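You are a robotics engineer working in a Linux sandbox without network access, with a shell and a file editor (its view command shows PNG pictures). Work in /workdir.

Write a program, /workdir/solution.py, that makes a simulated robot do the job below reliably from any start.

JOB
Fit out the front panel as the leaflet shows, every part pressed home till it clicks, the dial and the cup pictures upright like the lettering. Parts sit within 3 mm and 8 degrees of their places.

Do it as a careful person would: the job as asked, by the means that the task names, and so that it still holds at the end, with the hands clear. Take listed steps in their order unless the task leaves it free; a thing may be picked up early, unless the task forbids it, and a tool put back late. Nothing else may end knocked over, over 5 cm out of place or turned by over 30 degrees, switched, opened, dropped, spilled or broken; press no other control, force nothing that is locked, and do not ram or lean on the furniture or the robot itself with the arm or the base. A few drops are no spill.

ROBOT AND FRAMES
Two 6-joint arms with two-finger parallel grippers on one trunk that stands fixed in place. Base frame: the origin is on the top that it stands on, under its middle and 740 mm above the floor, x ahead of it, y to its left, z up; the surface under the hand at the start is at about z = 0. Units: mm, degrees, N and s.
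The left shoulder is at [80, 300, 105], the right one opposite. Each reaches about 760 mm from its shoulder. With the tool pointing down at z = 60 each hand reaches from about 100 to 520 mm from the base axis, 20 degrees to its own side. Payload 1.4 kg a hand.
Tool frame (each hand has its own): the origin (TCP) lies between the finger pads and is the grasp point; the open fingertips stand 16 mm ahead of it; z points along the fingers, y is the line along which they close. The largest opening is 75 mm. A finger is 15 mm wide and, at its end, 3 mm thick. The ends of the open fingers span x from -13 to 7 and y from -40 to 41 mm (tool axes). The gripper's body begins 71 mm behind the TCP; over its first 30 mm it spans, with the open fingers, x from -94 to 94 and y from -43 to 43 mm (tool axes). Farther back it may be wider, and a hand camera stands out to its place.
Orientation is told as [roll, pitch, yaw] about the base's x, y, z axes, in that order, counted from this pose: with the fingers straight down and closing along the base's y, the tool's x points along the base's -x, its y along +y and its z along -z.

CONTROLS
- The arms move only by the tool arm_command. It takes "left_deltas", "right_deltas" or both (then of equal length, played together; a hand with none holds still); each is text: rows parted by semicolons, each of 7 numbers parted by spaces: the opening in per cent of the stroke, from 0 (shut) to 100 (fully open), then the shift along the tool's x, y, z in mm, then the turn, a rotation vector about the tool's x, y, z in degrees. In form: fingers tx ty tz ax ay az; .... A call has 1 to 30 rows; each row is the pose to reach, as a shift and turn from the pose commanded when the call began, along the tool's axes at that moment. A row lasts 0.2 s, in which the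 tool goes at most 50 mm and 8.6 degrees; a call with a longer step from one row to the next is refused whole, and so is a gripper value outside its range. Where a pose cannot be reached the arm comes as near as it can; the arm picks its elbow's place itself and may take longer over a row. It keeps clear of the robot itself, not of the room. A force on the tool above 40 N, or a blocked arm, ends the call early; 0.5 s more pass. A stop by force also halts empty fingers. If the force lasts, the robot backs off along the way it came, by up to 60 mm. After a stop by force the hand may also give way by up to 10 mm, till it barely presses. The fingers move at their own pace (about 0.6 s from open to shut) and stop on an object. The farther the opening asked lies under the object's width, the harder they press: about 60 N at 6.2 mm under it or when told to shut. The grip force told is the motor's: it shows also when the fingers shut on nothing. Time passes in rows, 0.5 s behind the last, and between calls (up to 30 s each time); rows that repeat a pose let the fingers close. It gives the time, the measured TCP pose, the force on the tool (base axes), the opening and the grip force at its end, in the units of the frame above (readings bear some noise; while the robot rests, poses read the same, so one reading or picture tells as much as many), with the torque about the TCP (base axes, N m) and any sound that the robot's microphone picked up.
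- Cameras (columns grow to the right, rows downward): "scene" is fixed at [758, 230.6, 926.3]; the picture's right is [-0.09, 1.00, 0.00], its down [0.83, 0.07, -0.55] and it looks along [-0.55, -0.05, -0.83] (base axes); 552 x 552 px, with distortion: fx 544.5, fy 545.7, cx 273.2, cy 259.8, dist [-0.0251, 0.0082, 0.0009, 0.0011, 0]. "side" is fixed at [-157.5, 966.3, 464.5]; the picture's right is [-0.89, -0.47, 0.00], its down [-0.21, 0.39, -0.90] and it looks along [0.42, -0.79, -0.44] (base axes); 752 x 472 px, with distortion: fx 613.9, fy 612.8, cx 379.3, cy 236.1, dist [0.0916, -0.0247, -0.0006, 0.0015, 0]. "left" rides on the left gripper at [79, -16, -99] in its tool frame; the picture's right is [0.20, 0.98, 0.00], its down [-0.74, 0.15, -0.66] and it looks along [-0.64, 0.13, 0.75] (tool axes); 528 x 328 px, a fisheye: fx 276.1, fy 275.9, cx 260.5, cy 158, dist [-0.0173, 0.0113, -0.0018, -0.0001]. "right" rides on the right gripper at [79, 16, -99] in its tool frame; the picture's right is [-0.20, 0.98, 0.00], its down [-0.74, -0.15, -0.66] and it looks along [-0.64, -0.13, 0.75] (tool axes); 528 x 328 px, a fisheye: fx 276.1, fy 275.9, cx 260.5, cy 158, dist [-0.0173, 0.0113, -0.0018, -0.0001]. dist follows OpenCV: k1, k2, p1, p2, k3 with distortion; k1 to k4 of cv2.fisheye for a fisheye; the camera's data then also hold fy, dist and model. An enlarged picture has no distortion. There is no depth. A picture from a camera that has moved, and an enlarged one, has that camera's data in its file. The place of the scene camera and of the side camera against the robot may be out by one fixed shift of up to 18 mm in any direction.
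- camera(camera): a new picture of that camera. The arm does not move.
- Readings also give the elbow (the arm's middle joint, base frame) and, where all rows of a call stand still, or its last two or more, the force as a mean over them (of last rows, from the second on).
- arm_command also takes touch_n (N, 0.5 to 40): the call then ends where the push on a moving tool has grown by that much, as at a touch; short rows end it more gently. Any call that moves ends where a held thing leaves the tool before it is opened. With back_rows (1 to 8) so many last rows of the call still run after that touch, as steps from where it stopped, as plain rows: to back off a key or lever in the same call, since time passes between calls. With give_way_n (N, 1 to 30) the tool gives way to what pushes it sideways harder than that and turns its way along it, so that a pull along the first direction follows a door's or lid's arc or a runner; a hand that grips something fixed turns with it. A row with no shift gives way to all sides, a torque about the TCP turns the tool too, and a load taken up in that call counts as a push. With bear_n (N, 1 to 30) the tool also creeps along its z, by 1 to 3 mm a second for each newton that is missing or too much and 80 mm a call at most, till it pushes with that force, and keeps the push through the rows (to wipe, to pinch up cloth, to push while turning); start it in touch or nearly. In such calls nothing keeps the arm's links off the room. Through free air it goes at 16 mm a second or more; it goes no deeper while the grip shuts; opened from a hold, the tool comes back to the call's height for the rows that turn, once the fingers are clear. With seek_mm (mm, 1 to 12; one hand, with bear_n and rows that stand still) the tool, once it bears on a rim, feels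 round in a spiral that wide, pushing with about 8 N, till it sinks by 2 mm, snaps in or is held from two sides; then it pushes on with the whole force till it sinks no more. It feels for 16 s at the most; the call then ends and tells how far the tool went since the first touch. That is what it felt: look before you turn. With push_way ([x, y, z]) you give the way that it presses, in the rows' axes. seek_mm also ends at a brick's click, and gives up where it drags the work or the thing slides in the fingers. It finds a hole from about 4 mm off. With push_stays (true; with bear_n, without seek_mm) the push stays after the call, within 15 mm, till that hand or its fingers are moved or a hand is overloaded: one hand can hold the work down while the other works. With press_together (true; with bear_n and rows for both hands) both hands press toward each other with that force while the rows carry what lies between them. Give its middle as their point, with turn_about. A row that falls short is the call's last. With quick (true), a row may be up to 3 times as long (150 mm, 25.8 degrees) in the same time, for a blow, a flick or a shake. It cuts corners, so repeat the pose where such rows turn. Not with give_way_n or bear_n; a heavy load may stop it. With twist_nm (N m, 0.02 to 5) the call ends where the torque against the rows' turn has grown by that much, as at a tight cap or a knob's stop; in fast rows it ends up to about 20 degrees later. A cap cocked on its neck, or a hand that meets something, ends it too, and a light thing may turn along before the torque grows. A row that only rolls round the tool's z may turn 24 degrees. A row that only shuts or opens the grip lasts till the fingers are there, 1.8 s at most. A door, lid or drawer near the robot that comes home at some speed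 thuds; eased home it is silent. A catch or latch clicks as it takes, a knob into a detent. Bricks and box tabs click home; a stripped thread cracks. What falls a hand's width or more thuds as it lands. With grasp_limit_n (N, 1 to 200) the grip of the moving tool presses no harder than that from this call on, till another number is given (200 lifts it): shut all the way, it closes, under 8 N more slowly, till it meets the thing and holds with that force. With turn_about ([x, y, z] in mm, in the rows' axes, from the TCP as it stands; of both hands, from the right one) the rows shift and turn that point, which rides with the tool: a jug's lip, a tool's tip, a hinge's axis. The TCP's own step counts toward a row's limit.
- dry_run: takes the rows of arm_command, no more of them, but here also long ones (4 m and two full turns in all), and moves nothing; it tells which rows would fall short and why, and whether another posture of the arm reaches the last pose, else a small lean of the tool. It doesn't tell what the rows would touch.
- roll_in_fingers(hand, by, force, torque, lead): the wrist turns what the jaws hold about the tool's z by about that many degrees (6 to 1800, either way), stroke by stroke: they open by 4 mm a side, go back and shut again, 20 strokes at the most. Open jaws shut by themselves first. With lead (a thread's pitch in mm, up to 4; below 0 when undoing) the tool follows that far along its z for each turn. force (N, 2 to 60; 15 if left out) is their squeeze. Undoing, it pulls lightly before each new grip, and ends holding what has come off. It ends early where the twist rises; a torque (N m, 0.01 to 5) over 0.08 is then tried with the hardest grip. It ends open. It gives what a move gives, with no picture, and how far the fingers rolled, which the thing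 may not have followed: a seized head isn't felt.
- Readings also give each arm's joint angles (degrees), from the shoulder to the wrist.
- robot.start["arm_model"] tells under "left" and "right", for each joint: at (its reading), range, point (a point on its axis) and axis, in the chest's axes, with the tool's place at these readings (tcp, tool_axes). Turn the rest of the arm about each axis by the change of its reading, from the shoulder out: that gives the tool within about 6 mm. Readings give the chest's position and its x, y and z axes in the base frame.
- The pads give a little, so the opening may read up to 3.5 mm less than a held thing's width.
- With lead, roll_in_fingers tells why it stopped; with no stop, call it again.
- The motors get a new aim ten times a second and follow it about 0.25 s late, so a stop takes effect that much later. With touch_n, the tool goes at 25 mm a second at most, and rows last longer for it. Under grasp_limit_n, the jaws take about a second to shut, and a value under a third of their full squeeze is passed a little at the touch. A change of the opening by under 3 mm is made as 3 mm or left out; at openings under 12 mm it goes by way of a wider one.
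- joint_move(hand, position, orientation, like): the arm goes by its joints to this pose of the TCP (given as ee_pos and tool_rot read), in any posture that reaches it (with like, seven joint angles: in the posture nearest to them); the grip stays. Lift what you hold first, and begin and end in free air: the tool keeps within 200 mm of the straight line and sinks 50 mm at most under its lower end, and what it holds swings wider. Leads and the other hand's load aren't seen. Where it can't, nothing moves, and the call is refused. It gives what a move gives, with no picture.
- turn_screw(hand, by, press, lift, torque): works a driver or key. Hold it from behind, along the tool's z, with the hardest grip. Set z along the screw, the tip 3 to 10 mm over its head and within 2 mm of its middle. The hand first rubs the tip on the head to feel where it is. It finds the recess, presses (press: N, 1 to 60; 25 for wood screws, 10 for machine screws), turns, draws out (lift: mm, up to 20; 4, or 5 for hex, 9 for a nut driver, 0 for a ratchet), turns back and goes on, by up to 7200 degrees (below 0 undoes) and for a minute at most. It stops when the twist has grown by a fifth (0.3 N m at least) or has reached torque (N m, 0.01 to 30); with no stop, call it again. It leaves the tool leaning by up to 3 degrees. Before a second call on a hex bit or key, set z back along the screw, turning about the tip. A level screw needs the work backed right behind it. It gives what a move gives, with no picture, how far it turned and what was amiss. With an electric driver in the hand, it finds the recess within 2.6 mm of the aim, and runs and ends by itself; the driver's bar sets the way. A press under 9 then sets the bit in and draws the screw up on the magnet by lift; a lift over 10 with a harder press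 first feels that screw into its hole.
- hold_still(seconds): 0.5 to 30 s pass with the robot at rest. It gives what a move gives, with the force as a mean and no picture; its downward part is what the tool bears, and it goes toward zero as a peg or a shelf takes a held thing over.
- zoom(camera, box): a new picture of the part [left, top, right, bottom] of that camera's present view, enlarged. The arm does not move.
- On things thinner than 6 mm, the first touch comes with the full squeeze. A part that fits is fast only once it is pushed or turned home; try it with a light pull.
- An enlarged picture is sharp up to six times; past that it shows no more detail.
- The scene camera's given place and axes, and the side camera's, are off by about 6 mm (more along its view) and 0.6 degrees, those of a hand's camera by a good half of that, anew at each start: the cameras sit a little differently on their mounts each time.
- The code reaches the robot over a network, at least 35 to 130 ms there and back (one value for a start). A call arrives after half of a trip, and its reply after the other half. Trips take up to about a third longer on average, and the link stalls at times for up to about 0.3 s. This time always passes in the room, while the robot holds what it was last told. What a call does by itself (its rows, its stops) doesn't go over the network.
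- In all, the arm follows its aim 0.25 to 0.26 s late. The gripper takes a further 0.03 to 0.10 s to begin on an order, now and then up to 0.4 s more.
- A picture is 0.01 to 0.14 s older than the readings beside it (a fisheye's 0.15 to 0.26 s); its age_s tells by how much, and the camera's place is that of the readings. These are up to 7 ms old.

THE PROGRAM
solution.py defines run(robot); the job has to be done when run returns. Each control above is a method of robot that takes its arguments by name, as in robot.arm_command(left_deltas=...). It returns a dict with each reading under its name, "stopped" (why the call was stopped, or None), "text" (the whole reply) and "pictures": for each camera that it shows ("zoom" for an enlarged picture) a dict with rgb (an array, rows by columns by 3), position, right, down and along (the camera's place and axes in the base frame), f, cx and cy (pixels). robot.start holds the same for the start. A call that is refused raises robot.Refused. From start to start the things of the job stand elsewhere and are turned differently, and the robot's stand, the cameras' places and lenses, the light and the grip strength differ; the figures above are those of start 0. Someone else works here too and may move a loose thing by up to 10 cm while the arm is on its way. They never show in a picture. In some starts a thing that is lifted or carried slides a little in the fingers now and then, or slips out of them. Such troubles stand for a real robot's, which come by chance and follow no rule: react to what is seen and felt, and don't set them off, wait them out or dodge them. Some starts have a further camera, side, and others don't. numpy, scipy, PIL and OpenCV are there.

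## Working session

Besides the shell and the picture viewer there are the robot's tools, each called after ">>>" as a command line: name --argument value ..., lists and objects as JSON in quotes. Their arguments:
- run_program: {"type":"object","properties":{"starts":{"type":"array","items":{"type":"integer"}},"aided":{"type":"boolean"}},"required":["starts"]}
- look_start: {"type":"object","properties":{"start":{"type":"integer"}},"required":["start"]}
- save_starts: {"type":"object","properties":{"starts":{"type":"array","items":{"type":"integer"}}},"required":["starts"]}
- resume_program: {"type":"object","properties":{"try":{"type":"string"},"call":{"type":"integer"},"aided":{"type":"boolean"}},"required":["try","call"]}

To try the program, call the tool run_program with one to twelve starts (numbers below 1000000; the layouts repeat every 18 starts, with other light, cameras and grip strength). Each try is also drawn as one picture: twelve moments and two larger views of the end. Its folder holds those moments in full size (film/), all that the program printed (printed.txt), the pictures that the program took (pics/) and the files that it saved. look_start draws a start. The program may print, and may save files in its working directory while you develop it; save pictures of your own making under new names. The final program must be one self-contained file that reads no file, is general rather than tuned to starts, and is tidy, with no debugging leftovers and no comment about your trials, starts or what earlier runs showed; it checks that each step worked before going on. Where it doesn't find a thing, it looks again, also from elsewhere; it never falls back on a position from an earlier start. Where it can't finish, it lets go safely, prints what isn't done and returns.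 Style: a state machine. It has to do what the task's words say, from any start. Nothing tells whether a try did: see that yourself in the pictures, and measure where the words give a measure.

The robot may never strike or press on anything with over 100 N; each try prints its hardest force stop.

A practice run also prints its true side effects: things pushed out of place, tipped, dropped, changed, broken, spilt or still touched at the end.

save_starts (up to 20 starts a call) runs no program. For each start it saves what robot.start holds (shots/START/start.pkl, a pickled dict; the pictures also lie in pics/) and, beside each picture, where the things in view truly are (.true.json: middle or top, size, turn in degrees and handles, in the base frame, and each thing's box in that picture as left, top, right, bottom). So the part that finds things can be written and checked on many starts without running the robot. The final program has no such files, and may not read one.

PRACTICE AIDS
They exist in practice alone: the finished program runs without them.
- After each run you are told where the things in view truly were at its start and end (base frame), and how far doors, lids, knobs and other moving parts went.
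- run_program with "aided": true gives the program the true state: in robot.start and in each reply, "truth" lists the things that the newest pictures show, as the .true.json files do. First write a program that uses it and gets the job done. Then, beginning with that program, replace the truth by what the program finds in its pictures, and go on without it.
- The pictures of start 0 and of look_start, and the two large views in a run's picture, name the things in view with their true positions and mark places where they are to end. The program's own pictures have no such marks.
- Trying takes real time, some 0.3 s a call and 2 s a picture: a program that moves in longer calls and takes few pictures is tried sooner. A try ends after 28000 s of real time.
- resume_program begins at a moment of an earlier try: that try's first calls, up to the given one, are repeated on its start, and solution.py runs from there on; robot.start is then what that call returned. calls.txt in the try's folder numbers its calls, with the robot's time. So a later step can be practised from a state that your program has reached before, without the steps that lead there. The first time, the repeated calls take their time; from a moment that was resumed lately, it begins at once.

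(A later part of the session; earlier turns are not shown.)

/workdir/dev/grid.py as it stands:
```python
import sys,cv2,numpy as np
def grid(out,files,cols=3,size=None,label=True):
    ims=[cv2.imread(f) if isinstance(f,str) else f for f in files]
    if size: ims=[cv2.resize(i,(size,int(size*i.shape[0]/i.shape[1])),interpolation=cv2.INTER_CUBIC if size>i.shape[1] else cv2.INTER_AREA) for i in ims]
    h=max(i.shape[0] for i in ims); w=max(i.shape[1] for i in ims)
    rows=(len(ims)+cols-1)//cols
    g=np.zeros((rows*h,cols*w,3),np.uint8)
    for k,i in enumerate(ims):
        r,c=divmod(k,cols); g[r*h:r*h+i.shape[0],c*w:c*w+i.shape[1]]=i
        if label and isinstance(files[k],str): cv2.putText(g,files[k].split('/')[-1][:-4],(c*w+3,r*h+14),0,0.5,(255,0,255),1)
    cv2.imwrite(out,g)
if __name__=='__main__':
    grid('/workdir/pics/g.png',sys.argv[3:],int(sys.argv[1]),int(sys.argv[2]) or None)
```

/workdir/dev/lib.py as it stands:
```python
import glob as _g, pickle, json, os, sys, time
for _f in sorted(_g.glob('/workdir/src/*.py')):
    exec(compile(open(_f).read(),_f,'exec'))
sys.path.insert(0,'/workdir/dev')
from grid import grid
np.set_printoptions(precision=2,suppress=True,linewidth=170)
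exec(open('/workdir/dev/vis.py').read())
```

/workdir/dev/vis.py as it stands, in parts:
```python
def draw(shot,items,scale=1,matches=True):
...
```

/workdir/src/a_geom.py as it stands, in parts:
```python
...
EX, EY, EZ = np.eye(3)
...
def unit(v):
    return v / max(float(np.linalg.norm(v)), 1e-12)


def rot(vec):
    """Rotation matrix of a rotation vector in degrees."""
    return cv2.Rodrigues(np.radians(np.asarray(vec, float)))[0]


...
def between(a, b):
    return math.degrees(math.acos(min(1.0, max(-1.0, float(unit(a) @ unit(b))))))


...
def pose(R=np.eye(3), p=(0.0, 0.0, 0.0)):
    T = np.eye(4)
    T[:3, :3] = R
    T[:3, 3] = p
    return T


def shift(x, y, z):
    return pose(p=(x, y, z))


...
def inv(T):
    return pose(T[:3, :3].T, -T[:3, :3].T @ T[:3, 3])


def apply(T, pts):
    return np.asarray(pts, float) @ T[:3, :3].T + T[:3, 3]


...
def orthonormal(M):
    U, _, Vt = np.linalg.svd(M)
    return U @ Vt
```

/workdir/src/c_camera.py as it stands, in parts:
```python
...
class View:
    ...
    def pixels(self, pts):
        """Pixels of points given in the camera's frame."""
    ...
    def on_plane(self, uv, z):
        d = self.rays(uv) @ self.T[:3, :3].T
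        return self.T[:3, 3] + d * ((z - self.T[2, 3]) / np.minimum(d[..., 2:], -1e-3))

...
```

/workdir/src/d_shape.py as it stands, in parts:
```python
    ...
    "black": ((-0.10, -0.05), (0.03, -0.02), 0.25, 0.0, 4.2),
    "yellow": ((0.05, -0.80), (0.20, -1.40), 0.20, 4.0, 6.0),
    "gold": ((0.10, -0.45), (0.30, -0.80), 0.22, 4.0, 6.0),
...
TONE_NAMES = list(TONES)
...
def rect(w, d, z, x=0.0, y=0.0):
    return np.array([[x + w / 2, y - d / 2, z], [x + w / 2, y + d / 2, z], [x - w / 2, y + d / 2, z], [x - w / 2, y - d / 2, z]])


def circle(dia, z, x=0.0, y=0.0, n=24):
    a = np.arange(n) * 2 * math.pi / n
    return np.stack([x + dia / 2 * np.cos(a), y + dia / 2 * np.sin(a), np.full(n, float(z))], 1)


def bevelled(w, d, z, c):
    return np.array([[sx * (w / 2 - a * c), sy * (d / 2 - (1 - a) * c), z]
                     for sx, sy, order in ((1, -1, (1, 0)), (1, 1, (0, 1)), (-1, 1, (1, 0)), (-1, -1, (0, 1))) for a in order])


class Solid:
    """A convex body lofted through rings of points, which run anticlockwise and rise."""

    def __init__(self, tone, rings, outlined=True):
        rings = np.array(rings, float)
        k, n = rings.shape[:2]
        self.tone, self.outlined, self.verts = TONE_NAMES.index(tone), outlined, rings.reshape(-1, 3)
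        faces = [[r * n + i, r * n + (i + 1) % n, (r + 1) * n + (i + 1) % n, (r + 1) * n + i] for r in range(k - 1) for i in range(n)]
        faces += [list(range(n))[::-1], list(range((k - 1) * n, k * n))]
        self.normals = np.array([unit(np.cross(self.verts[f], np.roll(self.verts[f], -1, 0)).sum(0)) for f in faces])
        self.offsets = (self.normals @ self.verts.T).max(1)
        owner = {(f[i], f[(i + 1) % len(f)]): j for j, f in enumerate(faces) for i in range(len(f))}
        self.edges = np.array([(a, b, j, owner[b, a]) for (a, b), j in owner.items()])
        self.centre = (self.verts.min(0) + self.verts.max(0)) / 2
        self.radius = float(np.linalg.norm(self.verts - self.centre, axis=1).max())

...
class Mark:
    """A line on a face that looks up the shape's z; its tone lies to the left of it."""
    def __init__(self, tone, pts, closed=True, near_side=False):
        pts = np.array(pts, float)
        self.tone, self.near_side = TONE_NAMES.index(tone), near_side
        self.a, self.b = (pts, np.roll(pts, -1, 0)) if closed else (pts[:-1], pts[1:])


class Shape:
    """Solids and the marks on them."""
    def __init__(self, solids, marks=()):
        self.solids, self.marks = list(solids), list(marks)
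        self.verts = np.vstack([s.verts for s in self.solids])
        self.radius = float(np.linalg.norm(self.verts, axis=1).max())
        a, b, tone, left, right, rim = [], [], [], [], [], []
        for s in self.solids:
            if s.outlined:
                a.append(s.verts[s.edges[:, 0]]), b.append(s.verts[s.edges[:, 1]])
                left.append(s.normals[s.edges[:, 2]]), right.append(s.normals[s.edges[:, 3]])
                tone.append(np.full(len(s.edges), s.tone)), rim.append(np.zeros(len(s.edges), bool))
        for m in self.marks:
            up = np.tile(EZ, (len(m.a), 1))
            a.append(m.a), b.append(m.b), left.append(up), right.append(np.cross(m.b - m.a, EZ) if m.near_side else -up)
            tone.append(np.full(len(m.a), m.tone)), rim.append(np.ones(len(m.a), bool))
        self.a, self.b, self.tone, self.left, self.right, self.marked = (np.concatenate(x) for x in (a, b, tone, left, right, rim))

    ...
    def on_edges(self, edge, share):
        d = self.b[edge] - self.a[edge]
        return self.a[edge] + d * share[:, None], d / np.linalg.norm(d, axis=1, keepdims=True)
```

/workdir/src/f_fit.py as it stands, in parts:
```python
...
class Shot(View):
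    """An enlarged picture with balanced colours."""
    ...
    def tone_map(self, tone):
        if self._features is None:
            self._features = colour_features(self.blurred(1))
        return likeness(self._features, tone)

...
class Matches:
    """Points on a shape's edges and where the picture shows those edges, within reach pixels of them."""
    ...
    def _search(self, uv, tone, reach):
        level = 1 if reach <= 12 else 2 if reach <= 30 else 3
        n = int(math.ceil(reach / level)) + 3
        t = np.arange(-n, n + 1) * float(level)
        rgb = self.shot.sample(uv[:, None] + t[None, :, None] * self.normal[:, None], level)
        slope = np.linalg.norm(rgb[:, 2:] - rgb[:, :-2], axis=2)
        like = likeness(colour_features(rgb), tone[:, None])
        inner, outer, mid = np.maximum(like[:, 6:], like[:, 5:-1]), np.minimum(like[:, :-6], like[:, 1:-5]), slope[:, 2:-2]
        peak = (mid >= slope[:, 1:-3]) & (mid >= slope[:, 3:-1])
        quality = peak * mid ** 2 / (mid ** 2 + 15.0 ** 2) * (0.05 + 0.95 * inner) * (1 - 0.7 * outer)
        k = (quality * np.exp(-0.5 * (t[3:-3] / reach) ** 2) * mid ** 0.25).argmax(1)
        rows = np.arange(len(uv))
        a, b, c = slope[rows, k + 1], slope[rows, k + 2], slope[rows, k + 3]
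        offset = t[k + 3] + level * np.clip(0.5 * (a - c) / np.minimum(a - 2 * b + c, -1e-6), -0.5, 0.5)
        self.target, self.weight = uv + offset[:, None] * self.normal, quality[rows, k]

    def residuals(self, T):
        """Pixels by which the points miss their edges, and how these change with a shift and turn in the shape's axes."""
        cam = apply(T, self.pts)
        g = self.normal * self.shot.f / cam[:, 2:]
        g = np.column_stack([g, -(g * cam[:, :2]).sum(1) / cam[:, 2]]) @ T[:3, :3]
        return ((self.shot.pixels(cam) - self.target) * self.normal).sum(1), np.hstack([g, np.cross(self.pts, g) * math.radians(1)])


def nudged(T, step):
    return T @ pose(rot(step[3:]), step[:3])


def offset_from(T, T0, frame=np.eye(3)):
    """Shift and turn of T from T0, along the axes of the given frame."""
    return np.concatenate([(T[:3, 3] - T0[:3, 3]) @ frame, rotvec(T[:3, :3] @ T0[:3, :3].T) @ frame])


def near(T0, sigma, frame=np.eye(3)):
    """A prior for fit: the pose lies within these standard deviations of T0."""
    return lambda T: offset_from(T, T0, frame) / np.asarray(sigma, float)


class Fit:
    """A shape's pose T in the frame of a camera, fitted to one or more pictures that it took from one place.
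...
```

View /workdir/pics/g.png

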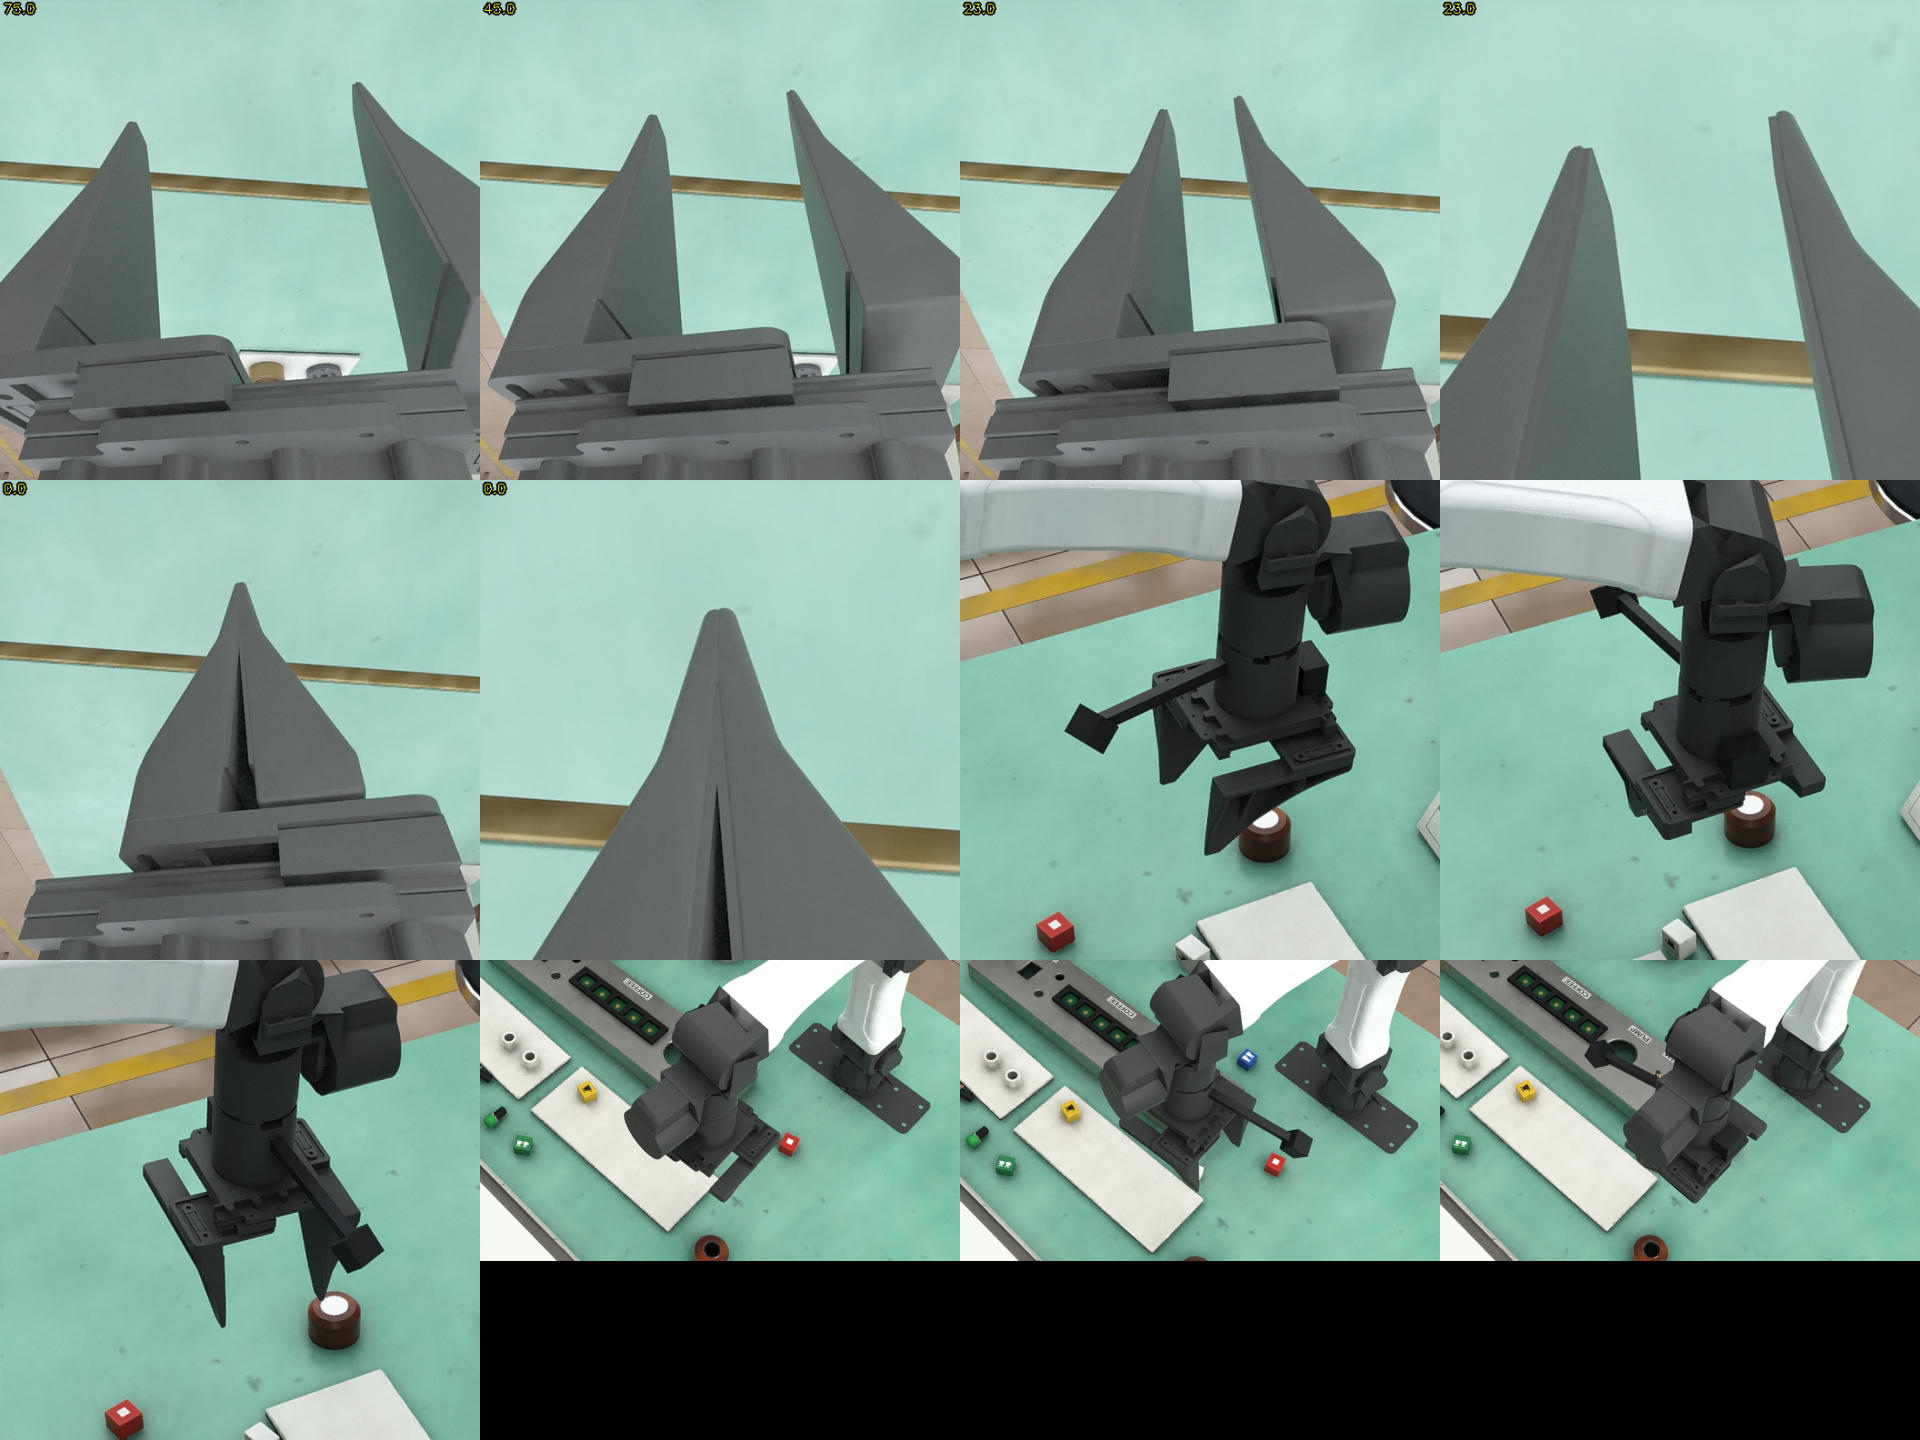

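```bash
cd /workdir && cat > dev/bundle.py <<'E'
def bundle(build,P,names,obs,poses,priors,sig=3.0,schedule=(12,8,5,3,2,2),step=1.5):
    """obs: list of dict(shot,key,arg,[screens]); poses[key]=T_cam_obj; priors[key]; build(P,arg)->Shape"""
    P=dict(P); P0=dict(P); keys=list(poses); n=len(names)
    for reach in schedule:
        cache={}
        def shapes(arg):
            if arg not in cache: cache[arg]=(build(P,arg),[build({**P,m:P[m]+0.01},arg) for m in names])
            return cache[arg]
        N=n+6*len(keys); H=np.zeros((N,N)); g=np.zeros(N); sup=[]
        for o in obs:
            shape,alt=shapes(o['arg']); T=poses[o['key']]; m=Matches(o['shot'],shape,T,reach,step,o.get('screens',()))
            if len(m.pts)<5: sup.append(0); continue
            r,j=m.residuals(T); sc=max(.6,reach/3.5); w=m.weight/(1+(r/sc)**2)**2/sc**2
            J=np.zeros((len(r),N)); k=n+6*keys.index(o['key']); J[:,k:k+6]=j
            for i,a in enumerate(alt): J[:,i]=(((m.shot.pixels(apply(T,a.on_edges(m.edge,m.share)[0]))-m.target)*m.normal).sum(1)-r)/0.01
            H+=J.T@(J*w[:,None]); g+=J.T@(w*r); o['sup']=float(np.mean(np.minimum(1,m.weight/.5)*np.exp(-.5*(r/1.2)**2))); sup.append(o['sup'])
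        for i,key in enumerate(keys):
            T=poses[key]; p=priors[key](T); Jp=np.array([(priors[key](nudged(T,.01*e))-p)/.01 for e in np.eye(6)]).T; k=n+6*i
            H[k:k+6,k:k+6]+=Jp.T@Jp+1e-6*np.eye(6); g[k:k+6]+=Jp.T@p
        H[:n,:n]+=np.eye(n)/sig**2; g[:n]+=np.array([P[m]-P0[m] for m in names])/sig**2
        d=-np.linalg.solve(H,g)
        for m,x in zip(names,d): P[m]+=x
        for i,key in enumerate(keys): poses[key]=nudged(poses[key],d[n+6*i:n+6*i+6])
    sd=np.sqrt(np.diag(np.linalg.inv(H)))
    print('support',np.round(sup,2)); print(' '.join(f'{m}={P[m]:.2f}({s:.2f})' for m,s in zip(names,sd)))
    return P
def mount0(h):
    s=1 if h=='right' else -1
    z=unit(np.array([-.6427,-s*.1331,.7544])); x=unit(np.array([-s*.2027,.9792,0])); return pose(orthonormal(np.array([x,np.cross(z,x),z]).T),[79.2,s*16.3,-99.8])
E
echo "exec(open('/workdir/dev/bundle.py').read())" >> dev/lib.py
cat > dev/cal_fing.py <<'E'
exec(open('/workdir/dev/lib.py').read())
P=dict(zt=16,f0=5,r0=-7,t0=2.5,i0=0, z1=0,f1=9,r1=-17, z2=-14,f2=10,t2=6.5,i2=0, z3=-50,f3=12,r3=-55,t3=22,i3=2,z4=10,f4=8)
def build(P,w):
    g=type('G',(),P); S=[]
    F=lambda z:np.interp(z,[g.z3,g.z2,g.z4,g.zt],[g.f3,g.f2,g.f4,g.f0]); R=lambda z:np.interp(z,[g.z3,g.z1,g.zt],[g.r3,g.r1,g.r0])
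    O=lambda z:np.interp(z,[g.z3,g.z2,g.zt],[g.t3,g.t2,g.t0]); I=lambda z:np.interp(z,[g.z3,g.z2,g.zt],[g.i3,g.i2,g.i0])
    for s in (-1,1):
        ring=lambda z:rect(F(z)-R(z),O(z)-I(z),z,(F(z)+R(z))/2,s*(w/2+(O(z)+I(z))/2))
        S+=[Solid('black',[ring(g.z3),ring(g.z2)]),Solid('black',[ring(g.z2),ring(g.z1),ring(g.z4),ring(g.zt)])]
    return Shape(S+[Solid('black',[rect(100,120,z,-44) for z in (-100,-62)],False)])
if __name__=='__main__':
    obs=[];poses={};priors={}
    for s in (10,14):
        D=pickle.load(open(f'runs/007_start{s}/data.pkl','rb'))
        for o in D['out']:
            if o['name']!='fingers': continue
            sh=Shot(o['pic']); key=(s,o['h']); M=mount0(o['h']); M[:3,:3]=(inv(o['T'])@sh.T)[:3,:3]
            if key not in poses:
                priors[key]=lambda T,M=M:offset_from(inv(T),M)/np.array([3,3,3,.35,.35,.35]); 
                best=max((Fit([sh],build(P,o['w']),inv(shift(*np.random.normal(0,2.5,3))@M),priors[key],(30,20,12,8,5),1.5) for k in range(15)),key=lambda f:f.support); poses[key]=best.T
            obs.append(dict(shot=sh,key=key,arg=float(o['w'])))
    print(obs[0]['shot'].image[330,100],obs[0]['shot'].image[300,150])
    names=[n for n in P if n not in('zt',)]
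    for k in range(2): P=bundle(build,P,names,obs,poses,priors)
    for k in poses: print(k,inv(poses[k])[:3,3],offset_from(inv(poses[k]),mount0(k[1])),priors[k](poses[k]))
    grid('pics/g.png',[draw(o['shot'],[(build(P,o['arg']),poses[o['key']])]) for o in obs[:6]+obs[-7:-1]],4,480)
E
python3 dev/cal_fing.py
```

```text
[77.3  67.21 55.07] [91.64 80.33 68.02]
support [0.86 0.75 0.52 0.27 0.42 0.19 0.86 0.83 0.64 0.61 0.51 0.45 0.39 0.83 0.79 0.55 0.37 0.21 0.62 0.58 0.78 0.72 0.5  0.37 0.32 0.29 0.07 0.7 ]
f0=6.89(0.92) r0=-3.70(0.93) t0=1.81(0.03) i0=-0.22(0.02) z1=4.52(0.90) f1=9.00(3.00) r1=-15.35(1.16) z2=-12.25(0.13) f2=8.71(0.91) t2=6.51(0.04) i2=0.68(0.02) z3=-50.20(0.17) f3=9.45(0.91) r3=-60.47(0.96) t3=22.00(0.07) i3=2.67(0.07) z4=9.05(0.36) f4=8.56(0.92)
support [0.88 0.71 0.48 0.29 0.53 0.32 0.87 0.83 0.65 0.61 0.52 0.43 0.37 0.83 0.8  0.56 0.39 0.23 0.63 0.56 0.79 0.73 0.51 0.36 0.34 0.31 0.07 0.72]
f0=7.09(0.92) r0=-4.02(0.93) t0=1.99(0.05) i0=-0.22(0.02) z1=5.35(0.77) f1=9.00(3.00) r1=-15.05(1.10) z2=-11.89(0.13) f2=8.52(0.91) t2=6.34(0.03) i2=0.68(0.01) z3=-50.39(0.15) f3=9.21(0.91) r3=-61.10(0.95) t3=21.90(0.05) i3=2.72(0.07) z4=10.33(0.37) f4=8.17(0.92)
(10, 'left') [ 75.07 -12.32 -90.79] [-4.13  3.98  9.01  0.4  -0.48 -0.4 ] [-1.38  1.33  3.    1.31 -1.23 -1.2 ]
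(10, 'right') [ 80.16  15.33 -98.09] [ 0.96 -0.97  1.71 -0.23  0.02 -0.02] [ 0.32 -0.32  0.57 -0.65  0.09 -0.28]
(14, 'left') [  79.84  -12.06 -101.48] [ 0.64  4.24 -1.68  0.38 -0.25 -0.18] [ 0.21  1.41 -0.56  1.27 -0.8  -0.52]
(14, 'right') [  83.02   16.43 -101.58] [ 3.82  0.13 -1.78 -0.58 -0.27  0.14] [ 1.27  0.04 -0.59 -1.93 -1.02  0.15]
```

View /workdir/pics/g.png

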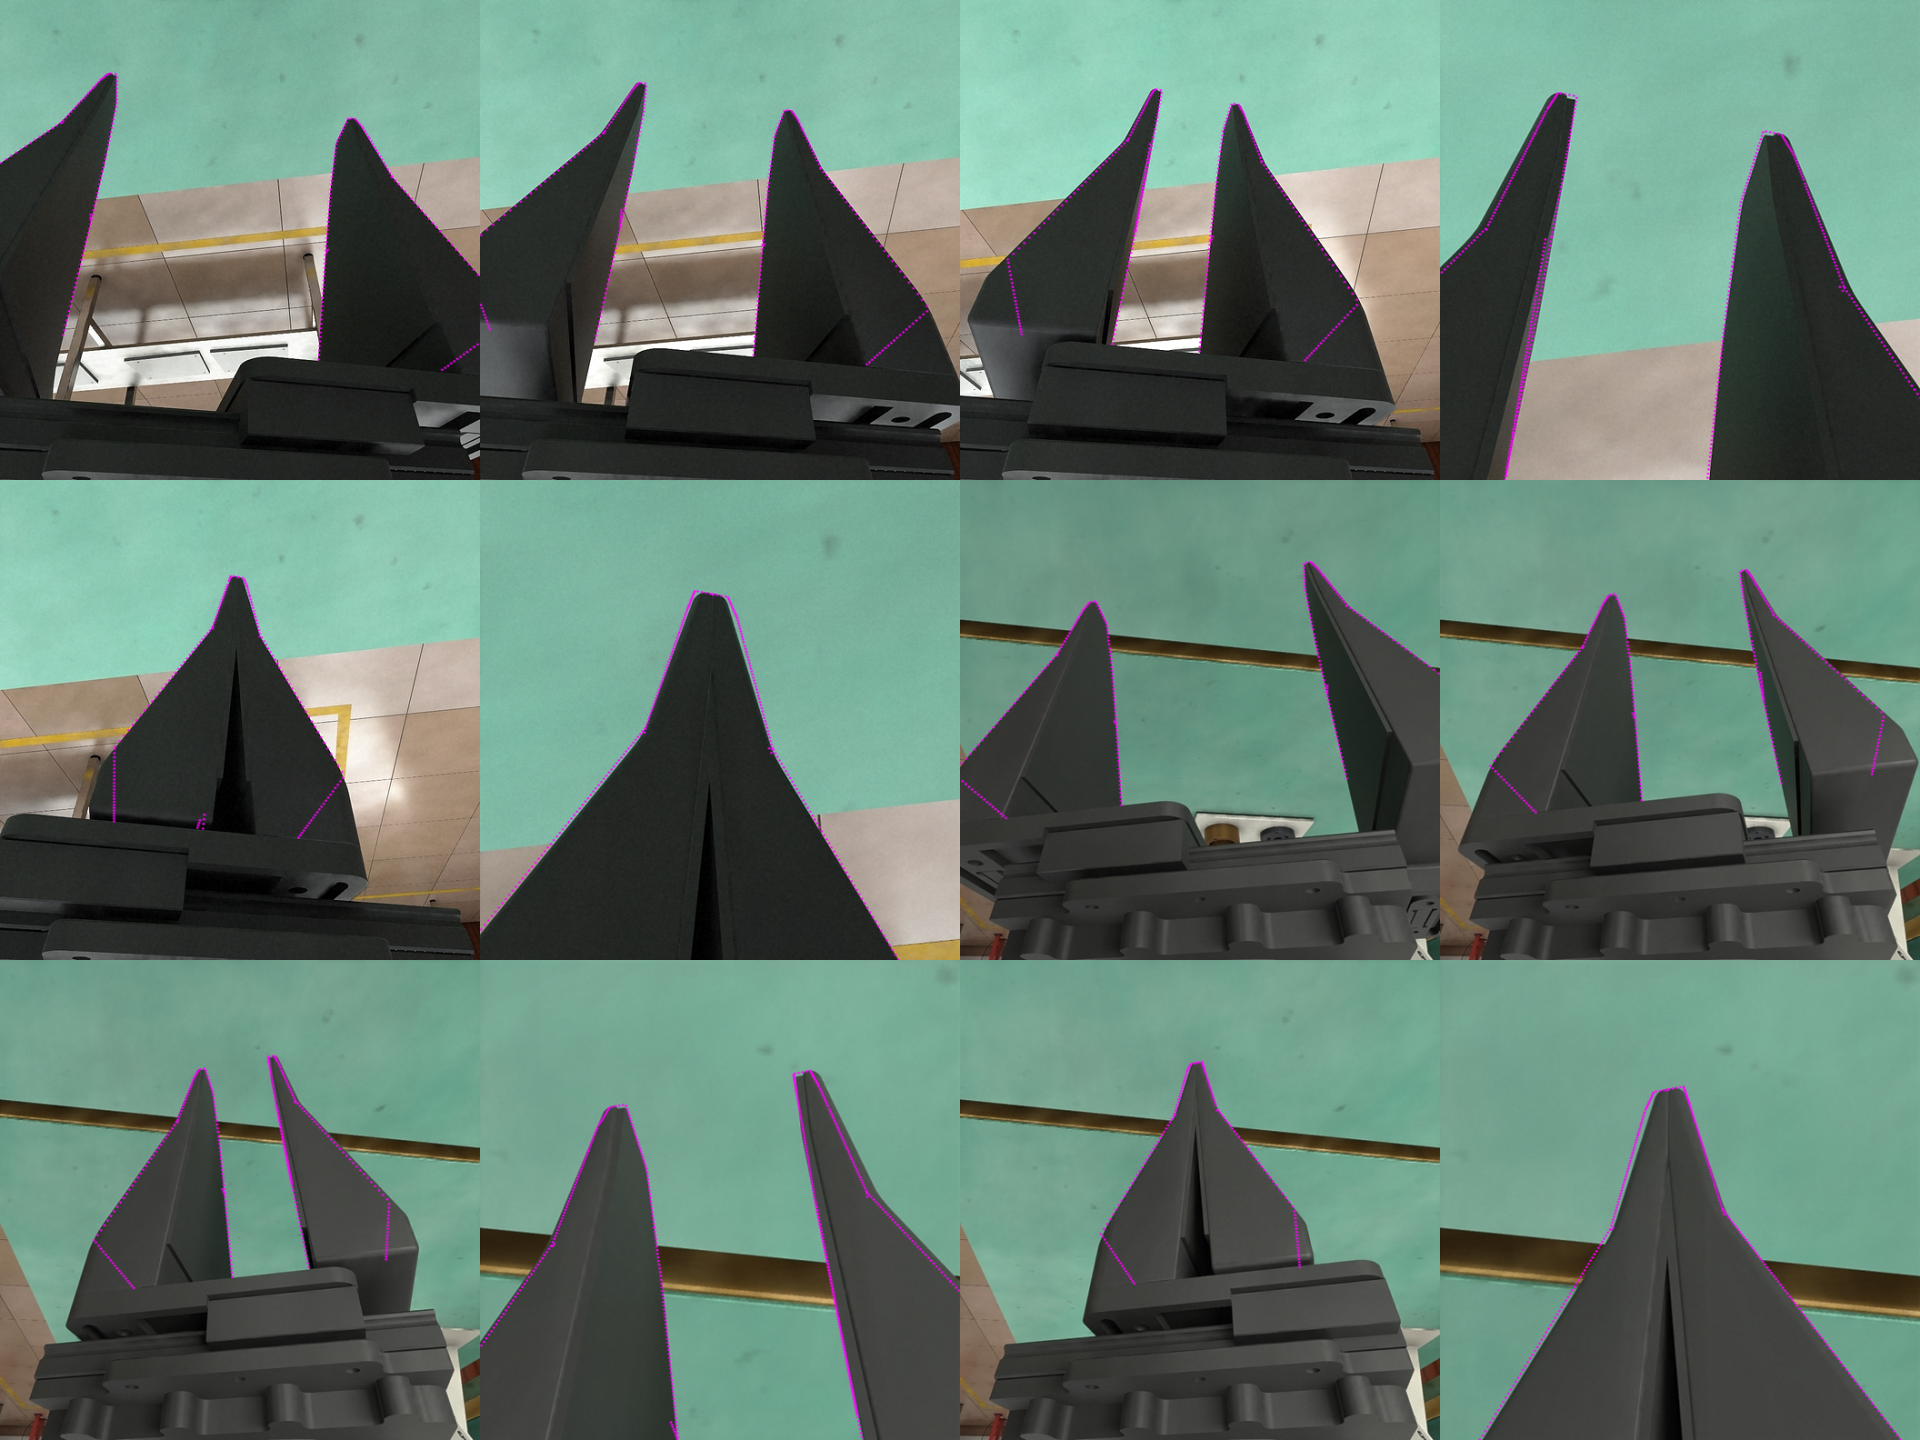

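```bash
cd /workdir && python3 - <<'E'
import re
p='src/d_shape.py'; s=open(p).read()
s=s.replace('''    "yellow": (''','''    "dark": ((-0.10, -0.05), (0.10, -0.10), 0.22, 0.0, 4.8),
    "chrome": ((0.00, 0.00), (0.01, 0.00), 99.0, 0.0, 9.0),
    "yellow": (''')
s=s.replace('''    def __init__(self, tone, rings, outlined=True):''','''    def __init__(self, tone, rings, outlined=True, opaque=True):''')
s=s.replace('''        self.tone, self.outlined, self.verts = TONE_NAMES.index(tone), outlined, rings.reshape(-1, 3)''','''        self.tone, self.outlined, self.opaque, self.verts = TONE_NAMES.index(tone), outlined, opaque, rings.reshape(-1, 3)''')
s=s.replace('''        self.solids, self.marks = list(solids), list(marks)
        self.verts = np.vstack([s.verts for s in self.solids])''','''        self.solids, self.marks = [s for s in solids if s.opaque], list(marks)
        self.verts = np.vstack([s.verts for s in solids])''')
s=s.replace('''        for s in self.solids:
            if s.outlined:''','''        for s in solids:
            if s.outlined:''')
s=s.replace('''def bevelled(''','''def lathe(profile, n=24):
    return [circle(dia, z, n=n) for dia, z in profile]


def flat(points, z):
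    return np.array([[x, y, z] for x, y in points], float)


def bevelled(''')
open(p,'w').write(s)
p='src/f_fit.py'; s=open(p).read()
s=s.replace('''        peak = (mid >=''','''        outer *= (tone != TONE_NAMES.index("chrome"))[:, None]
        peak = (mid >=''')
open(p,'w').write(s)
E
cat > dev/cal_parts.py <<'E'
exec(open('/workdir/dev/lib.py').read())
G=lambda P:type('G',(),P)
def b_gauge(P,a=None):
    g=G(P); nd=lambda pts,z:flat(pts,z)@rot((0,0,g.na)).T
    return Shape([Solid('black',lathe([(g.bd-3,-17.5),(g.bd,-16),(g.bd,g.z0)],16)),Solid('chrome',lathe([(54,g.z0),(54,g.z1),(g.td,g.zt)],32),opaque=False),Solid('chrome',lathe([(54,g.z0),(54,g.zd-1)],32),False)],
      [Mark('white',circle(g.dd,g.zd,n=32)),Mark('black',circle(g.hub,17.5,n=12)),Mark('red',nd([(3,-g.w1),(g.nl,-g.w2)],g.zn),False),Mark('red',nd([(g.nl,g.w2),(3,g.w1)],g.zn),False),Mark('red',nd([(-3,g.w3),(-g.tl,g.w3),(-g.tl,-g.w3),(-3,-g.w3)],g.zn),False)])
Pg=dict(bd=46,z0=5,z1=15,td=51,zt=17,zd=15,dd=46,hub=4.4,zn=16,na=225,w1=.8,w2=.4,nl=16,w3=1,tl=5)
def b_knob(P,a=None):
    g=G(P); return Shape([Solid('brown',lathe([(g.d0,-14),(g.d1,g.z1),(g.d2,g.z2),(g.d3,g.z3)],32))],[Mark('brown',circle(g.md,g.zm,n=24)[::-1])])
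Pk=dict(d0=40,d1=42,z1=-12,d2=42,z2=7,d3=32,z3=13,md=22,zm=13.5)
def b_lens(P,tone):
    g=G(P); return Shape([Solid('black',lathe([(g.sd-2.5,-17),(g.sd,-15.5),(g.sd,g.z0)],16)),Solid('chrome',lathe([(18,g.z0),(18,g.z1)],16),False),Solid(tone,lathe([(g.hd,g.z1),(g.hd2,g.z2),(g.d3,g.z3),(g.d4,17)],16))])
Pl=dict(sd=12,z0=3,z1=5,hd=16.5,hd2=16,z2=13,d3=11,z3=16,d4=4)
def b_rocker(P,a=None):
    g=G(P)
    half=lambda s,h:Solid('red',[rect(g.pw,g.pd/2,g.z1,0,s*g.pd/4),np.array([[x,y,g.zm+(h-g.zm)*abs(y)/(g.pd/2)] for x,y,_ in rect(g.pw,g.pd/2,0,0,s*g.pd/4)])])
    return Shape([Solid('black',[rect(g.bw-2*g.c,g.bd-2*g.c,-16.5),rect(g.bw,g.bd,-16.5+g.c),rect(g.bw,g.bd,g.z0)]),
      Solid('black',[bevelled(27-2*g.e,35-2*g.e,g.z0,.01),bevelled(27,35,g.z0+g.e,g.e),bevelled(27,35,g.z1-g.e,g.e),bevelled(27-2*g.e,35-2*g.e,g.z1,.01)]),half(1,16.5),half(-1,g.zl)])
Pr=dict(bw=22,bd=30,c=1.5,z0=3.5,z1=6.5,e=.8,pw=20,pd=27,zm=12,zl=14)
if __name__=='__main__':
  rng=np.random.default_rng(0); ims=[]
  Ds={s:pickle.load(open(f'runs/007_start{s}/data.pkl','rb')) for s in (10,14)}
  for kind,build,P in (('gauge',b_gauge,Pg),('knob',b_knob,Pk),('lens',b_lens,Pl),('rocker',b_rocker,Pr)):
    obs=[];poses={};priors={}
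    for s,D in Ds.items():
      for i,o in enumerate(D['out']):
        if 'truth' not in o or kind not in o['name']: continue
        t=o['truth']; sh=Shot(o['pic']); arg={'green':'lime','orang':'orange'}.get(o['name'][:5]); shape=build(P,arg)
        tone={'gauge':'red','knob':'brown','lens':arg,'rocker':'red'}[kind]
        m=cv2.GaussianBlur(sh.tone_map(tone),(0,0),12); yy,xx=np.mgrid[:528,:528]; m=m*np.exp(-((xx-264)**2+(yy-264)**2)/2/150**2); v,u=np.unravel_index(m.argmax(),m.shape)
        anchor=np.array([0,0,{'gauge':16,'knob':0,'lens':10,'rocker':10}[kind]]); best=None
        for k in range(200):
            R=rot((0,0,t['yaw'])) if t['tilt']<30 else rot((0,0,rng.uniform(0,360)))@rot((0,t['tilt'],0))@rot((0,0,rng.choice([0,180])))
            if 0<t['tilt']<30: a=rng.uniform(0,6.3); R=rot(t['tilt']*np.array([math.cos(a),math.sin(a),0]))@R
            p=sh.on_plane([u,v],t['centre'][2]+(R@anchor)[2]+rng.normal(0,5))-R@anchor+rng.normal(0,2.5,3); T0=inv(sh.T)@pose(R,p)
            f=Fit([sh],shape,T0,near(T0,[10,10,10,8,8,8]),(30,16,8,4,3),1.5)
            if best is None or f.support>best.support: best=f
        key=(s,i); poses[key]=best.T; priors[key]=near(best.T,[5,5,5,5,5,5]); obs.append(dict(shot=sh,key=key,arg=arg,t=t))
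    print(kind)
    for k in range(2): P=bundle(build,P,list(P),obs,poses,priors,sig=2,schedule=(8,5,3,2,2),step=1.0)
    for o in obs:
        W=o['shot'].T@poses[o['key']]; print('  ',W[:3,3]-o['t']['centre'],'tilt %.0f'%between(W[:3,2],EZ),o['t']['tilt'],'yawx %.0f'%math.degrees(math.atan2(W[1,0],W[0,0])),'yawy %.0f'%(math.degrees(math.atan2(W[1,1],W[0,1]))-90),o['t']['yaw'])
        im=draw(o['shot'],[(build(P,o['arg']),poses[o['key']])],2); c=o['shot'].pixels(poses[o['key']][:3,3])*2; r=290 if kind=='gauge' else 230
        ims.append(cv2.getRectSubPix(im,(2*r,2*r),tuple(map(float,c))))
    pickle.dump([(o['key'],o['arg'],poses[o['key']]) for o in obs],open(f'/tmp/{kind}.pkl','wb'))
  grid('pics/g.png',ims,4,440)
E
time python3 dev/cal_parts.py
```

```text
gauge
support [0.42 0.85]
bd=45.75(0.18) z0=4.79(0.17) z1=15.30(0.19) td=51.65(0.40) zt=16.98(0.27) zd=14.64(0.16) dd=47.18(0.07) hub=4.12(0.19) zn=15.96(0.17) na=224.99(0.40) w1=0.69(0.06) w2=0.35(0.10) nl=16.00(2.00) w3=0.92(0.08) tl=6.07(0.11)
support [0.42 0.85]
bd=45.75(0.18) z0=4.70(0.19) z1=15.27(0.20) td=51.71(0.44) zt=16.90(0.29) zd=14.56(0.18) dd=47.23(0.07) hub=3.80(0.20) zn=15.92(0.19) na=224.84(0.39) w1=0.68(0.06) w2=0.36(0.10) nl=16.00(2.00) w3=0.90(0.08) tl=6.25(0.14)
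   [ 5.45  5.36 -6.44] tilt 19 19 yawx -131 yawy -134 -136.0
   [ 2.23  0.88 -2.7 ] tilt 3 0 yawx 159 yawy -201 159.0
knob
support [0.74 0.86 0.71 0.82]
d0=40.00(2.00) d1=41.37(0.57) z1=-13.96(1.22) d2=41.58(0.57) z2=8.44(1.09) d3=32.00(2.00) z3=13.00(2.00) md=21.52(0.30) zm=13.96(1.08)
support [0.75 0.86 0.73 0.8 ]
d0=40.00(2.00) d1=41.37(0.57) z1=-14.09(1.22) d2=41.56(0.57) z2=8.48(1.09) d3=32.00(2.00) z3=13.00(2.00) md=21.48(0.30) zm=14.03(1.08)
   [-0.61 -5.73  8.58] tilt 4 0 yawx 165 yawy -195 166.0
   [ 1.58 -1.24  2.84] tilt 1 0 yawx 91 yawy -269 90.0
   [ 0.22  0.75 -1.69] tilt 2 0 yawx -163 yawy -163 -163.0
   [ 1.67 -0.89 -0.29] tilt 1 0 yawx 108 yawy -252 109.0
lens
support [0.77 0.77 0.86 0.8 ]
sd=11.54(0.08) z0=4.84(0.17) z1=4.69(0.14) hd=16.47(0.13) hd2=16.39(0.12) z2=14.14(0.16) d3=11.51(0.31) z3=16.30(0.15) d4=5.02(1.60)
support [0.78 0.8  0.87 0.77]
sd=11.49(0.07) z0=4.92(0.15) z1=4.71(0.14) hd=16.46(0.13) hd2=16.46(0.11) z2=14.24(0.15) d3=11.94(0.32) z3=16.30(0.14) d4=6.59(1.20)
   [-0.78  8.43  5.34] tilt 78 81 yawx 10 yawy 5 124.0
   [0.89 6.26 5.44] tilt 82 81 yawx -77 yawy -74 44.0
   [ 0.18 -1.25 -0.67] tilt 81 81 yawx 143 yawy -246 -6.0
   [ 3.17  1.78 -1.4 ] tilt 83 81 yawx 101 yawy -269 29.0
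rocker
support [0.76 0.91]
bw=21.34(0.13) bd=29.42(0.10) c=1.18(0.11) z0=3.52(0.08) z1=7.45(0.04) e=1.24(0.07) pw=20.95(0.11) pd=27.95(0.09) zm=14.03(0.06) zl=16.37(0.17)
support [0.79 0.93]
bw=21.33(0.13) bd=29.41(0.09) c=1.20(0.11) z0=3.53(0.08) z1=7.48(0.04) e=1.25(0.06) pw=20.97(0.10) pd=27.96(0.08) zm=14.03(0.06) zl=16.50(0.07)
   [ 2.45 -0.76  0.17] tilt 82 82 yawx 106 yawy -262 97.0
   [ 3.61 -1.84 -2.89] tilt 82 82 yawx -51 yawy -50 -50.0
real	0m29.865s
user	0m29.550s
sys	0m0.321s
```

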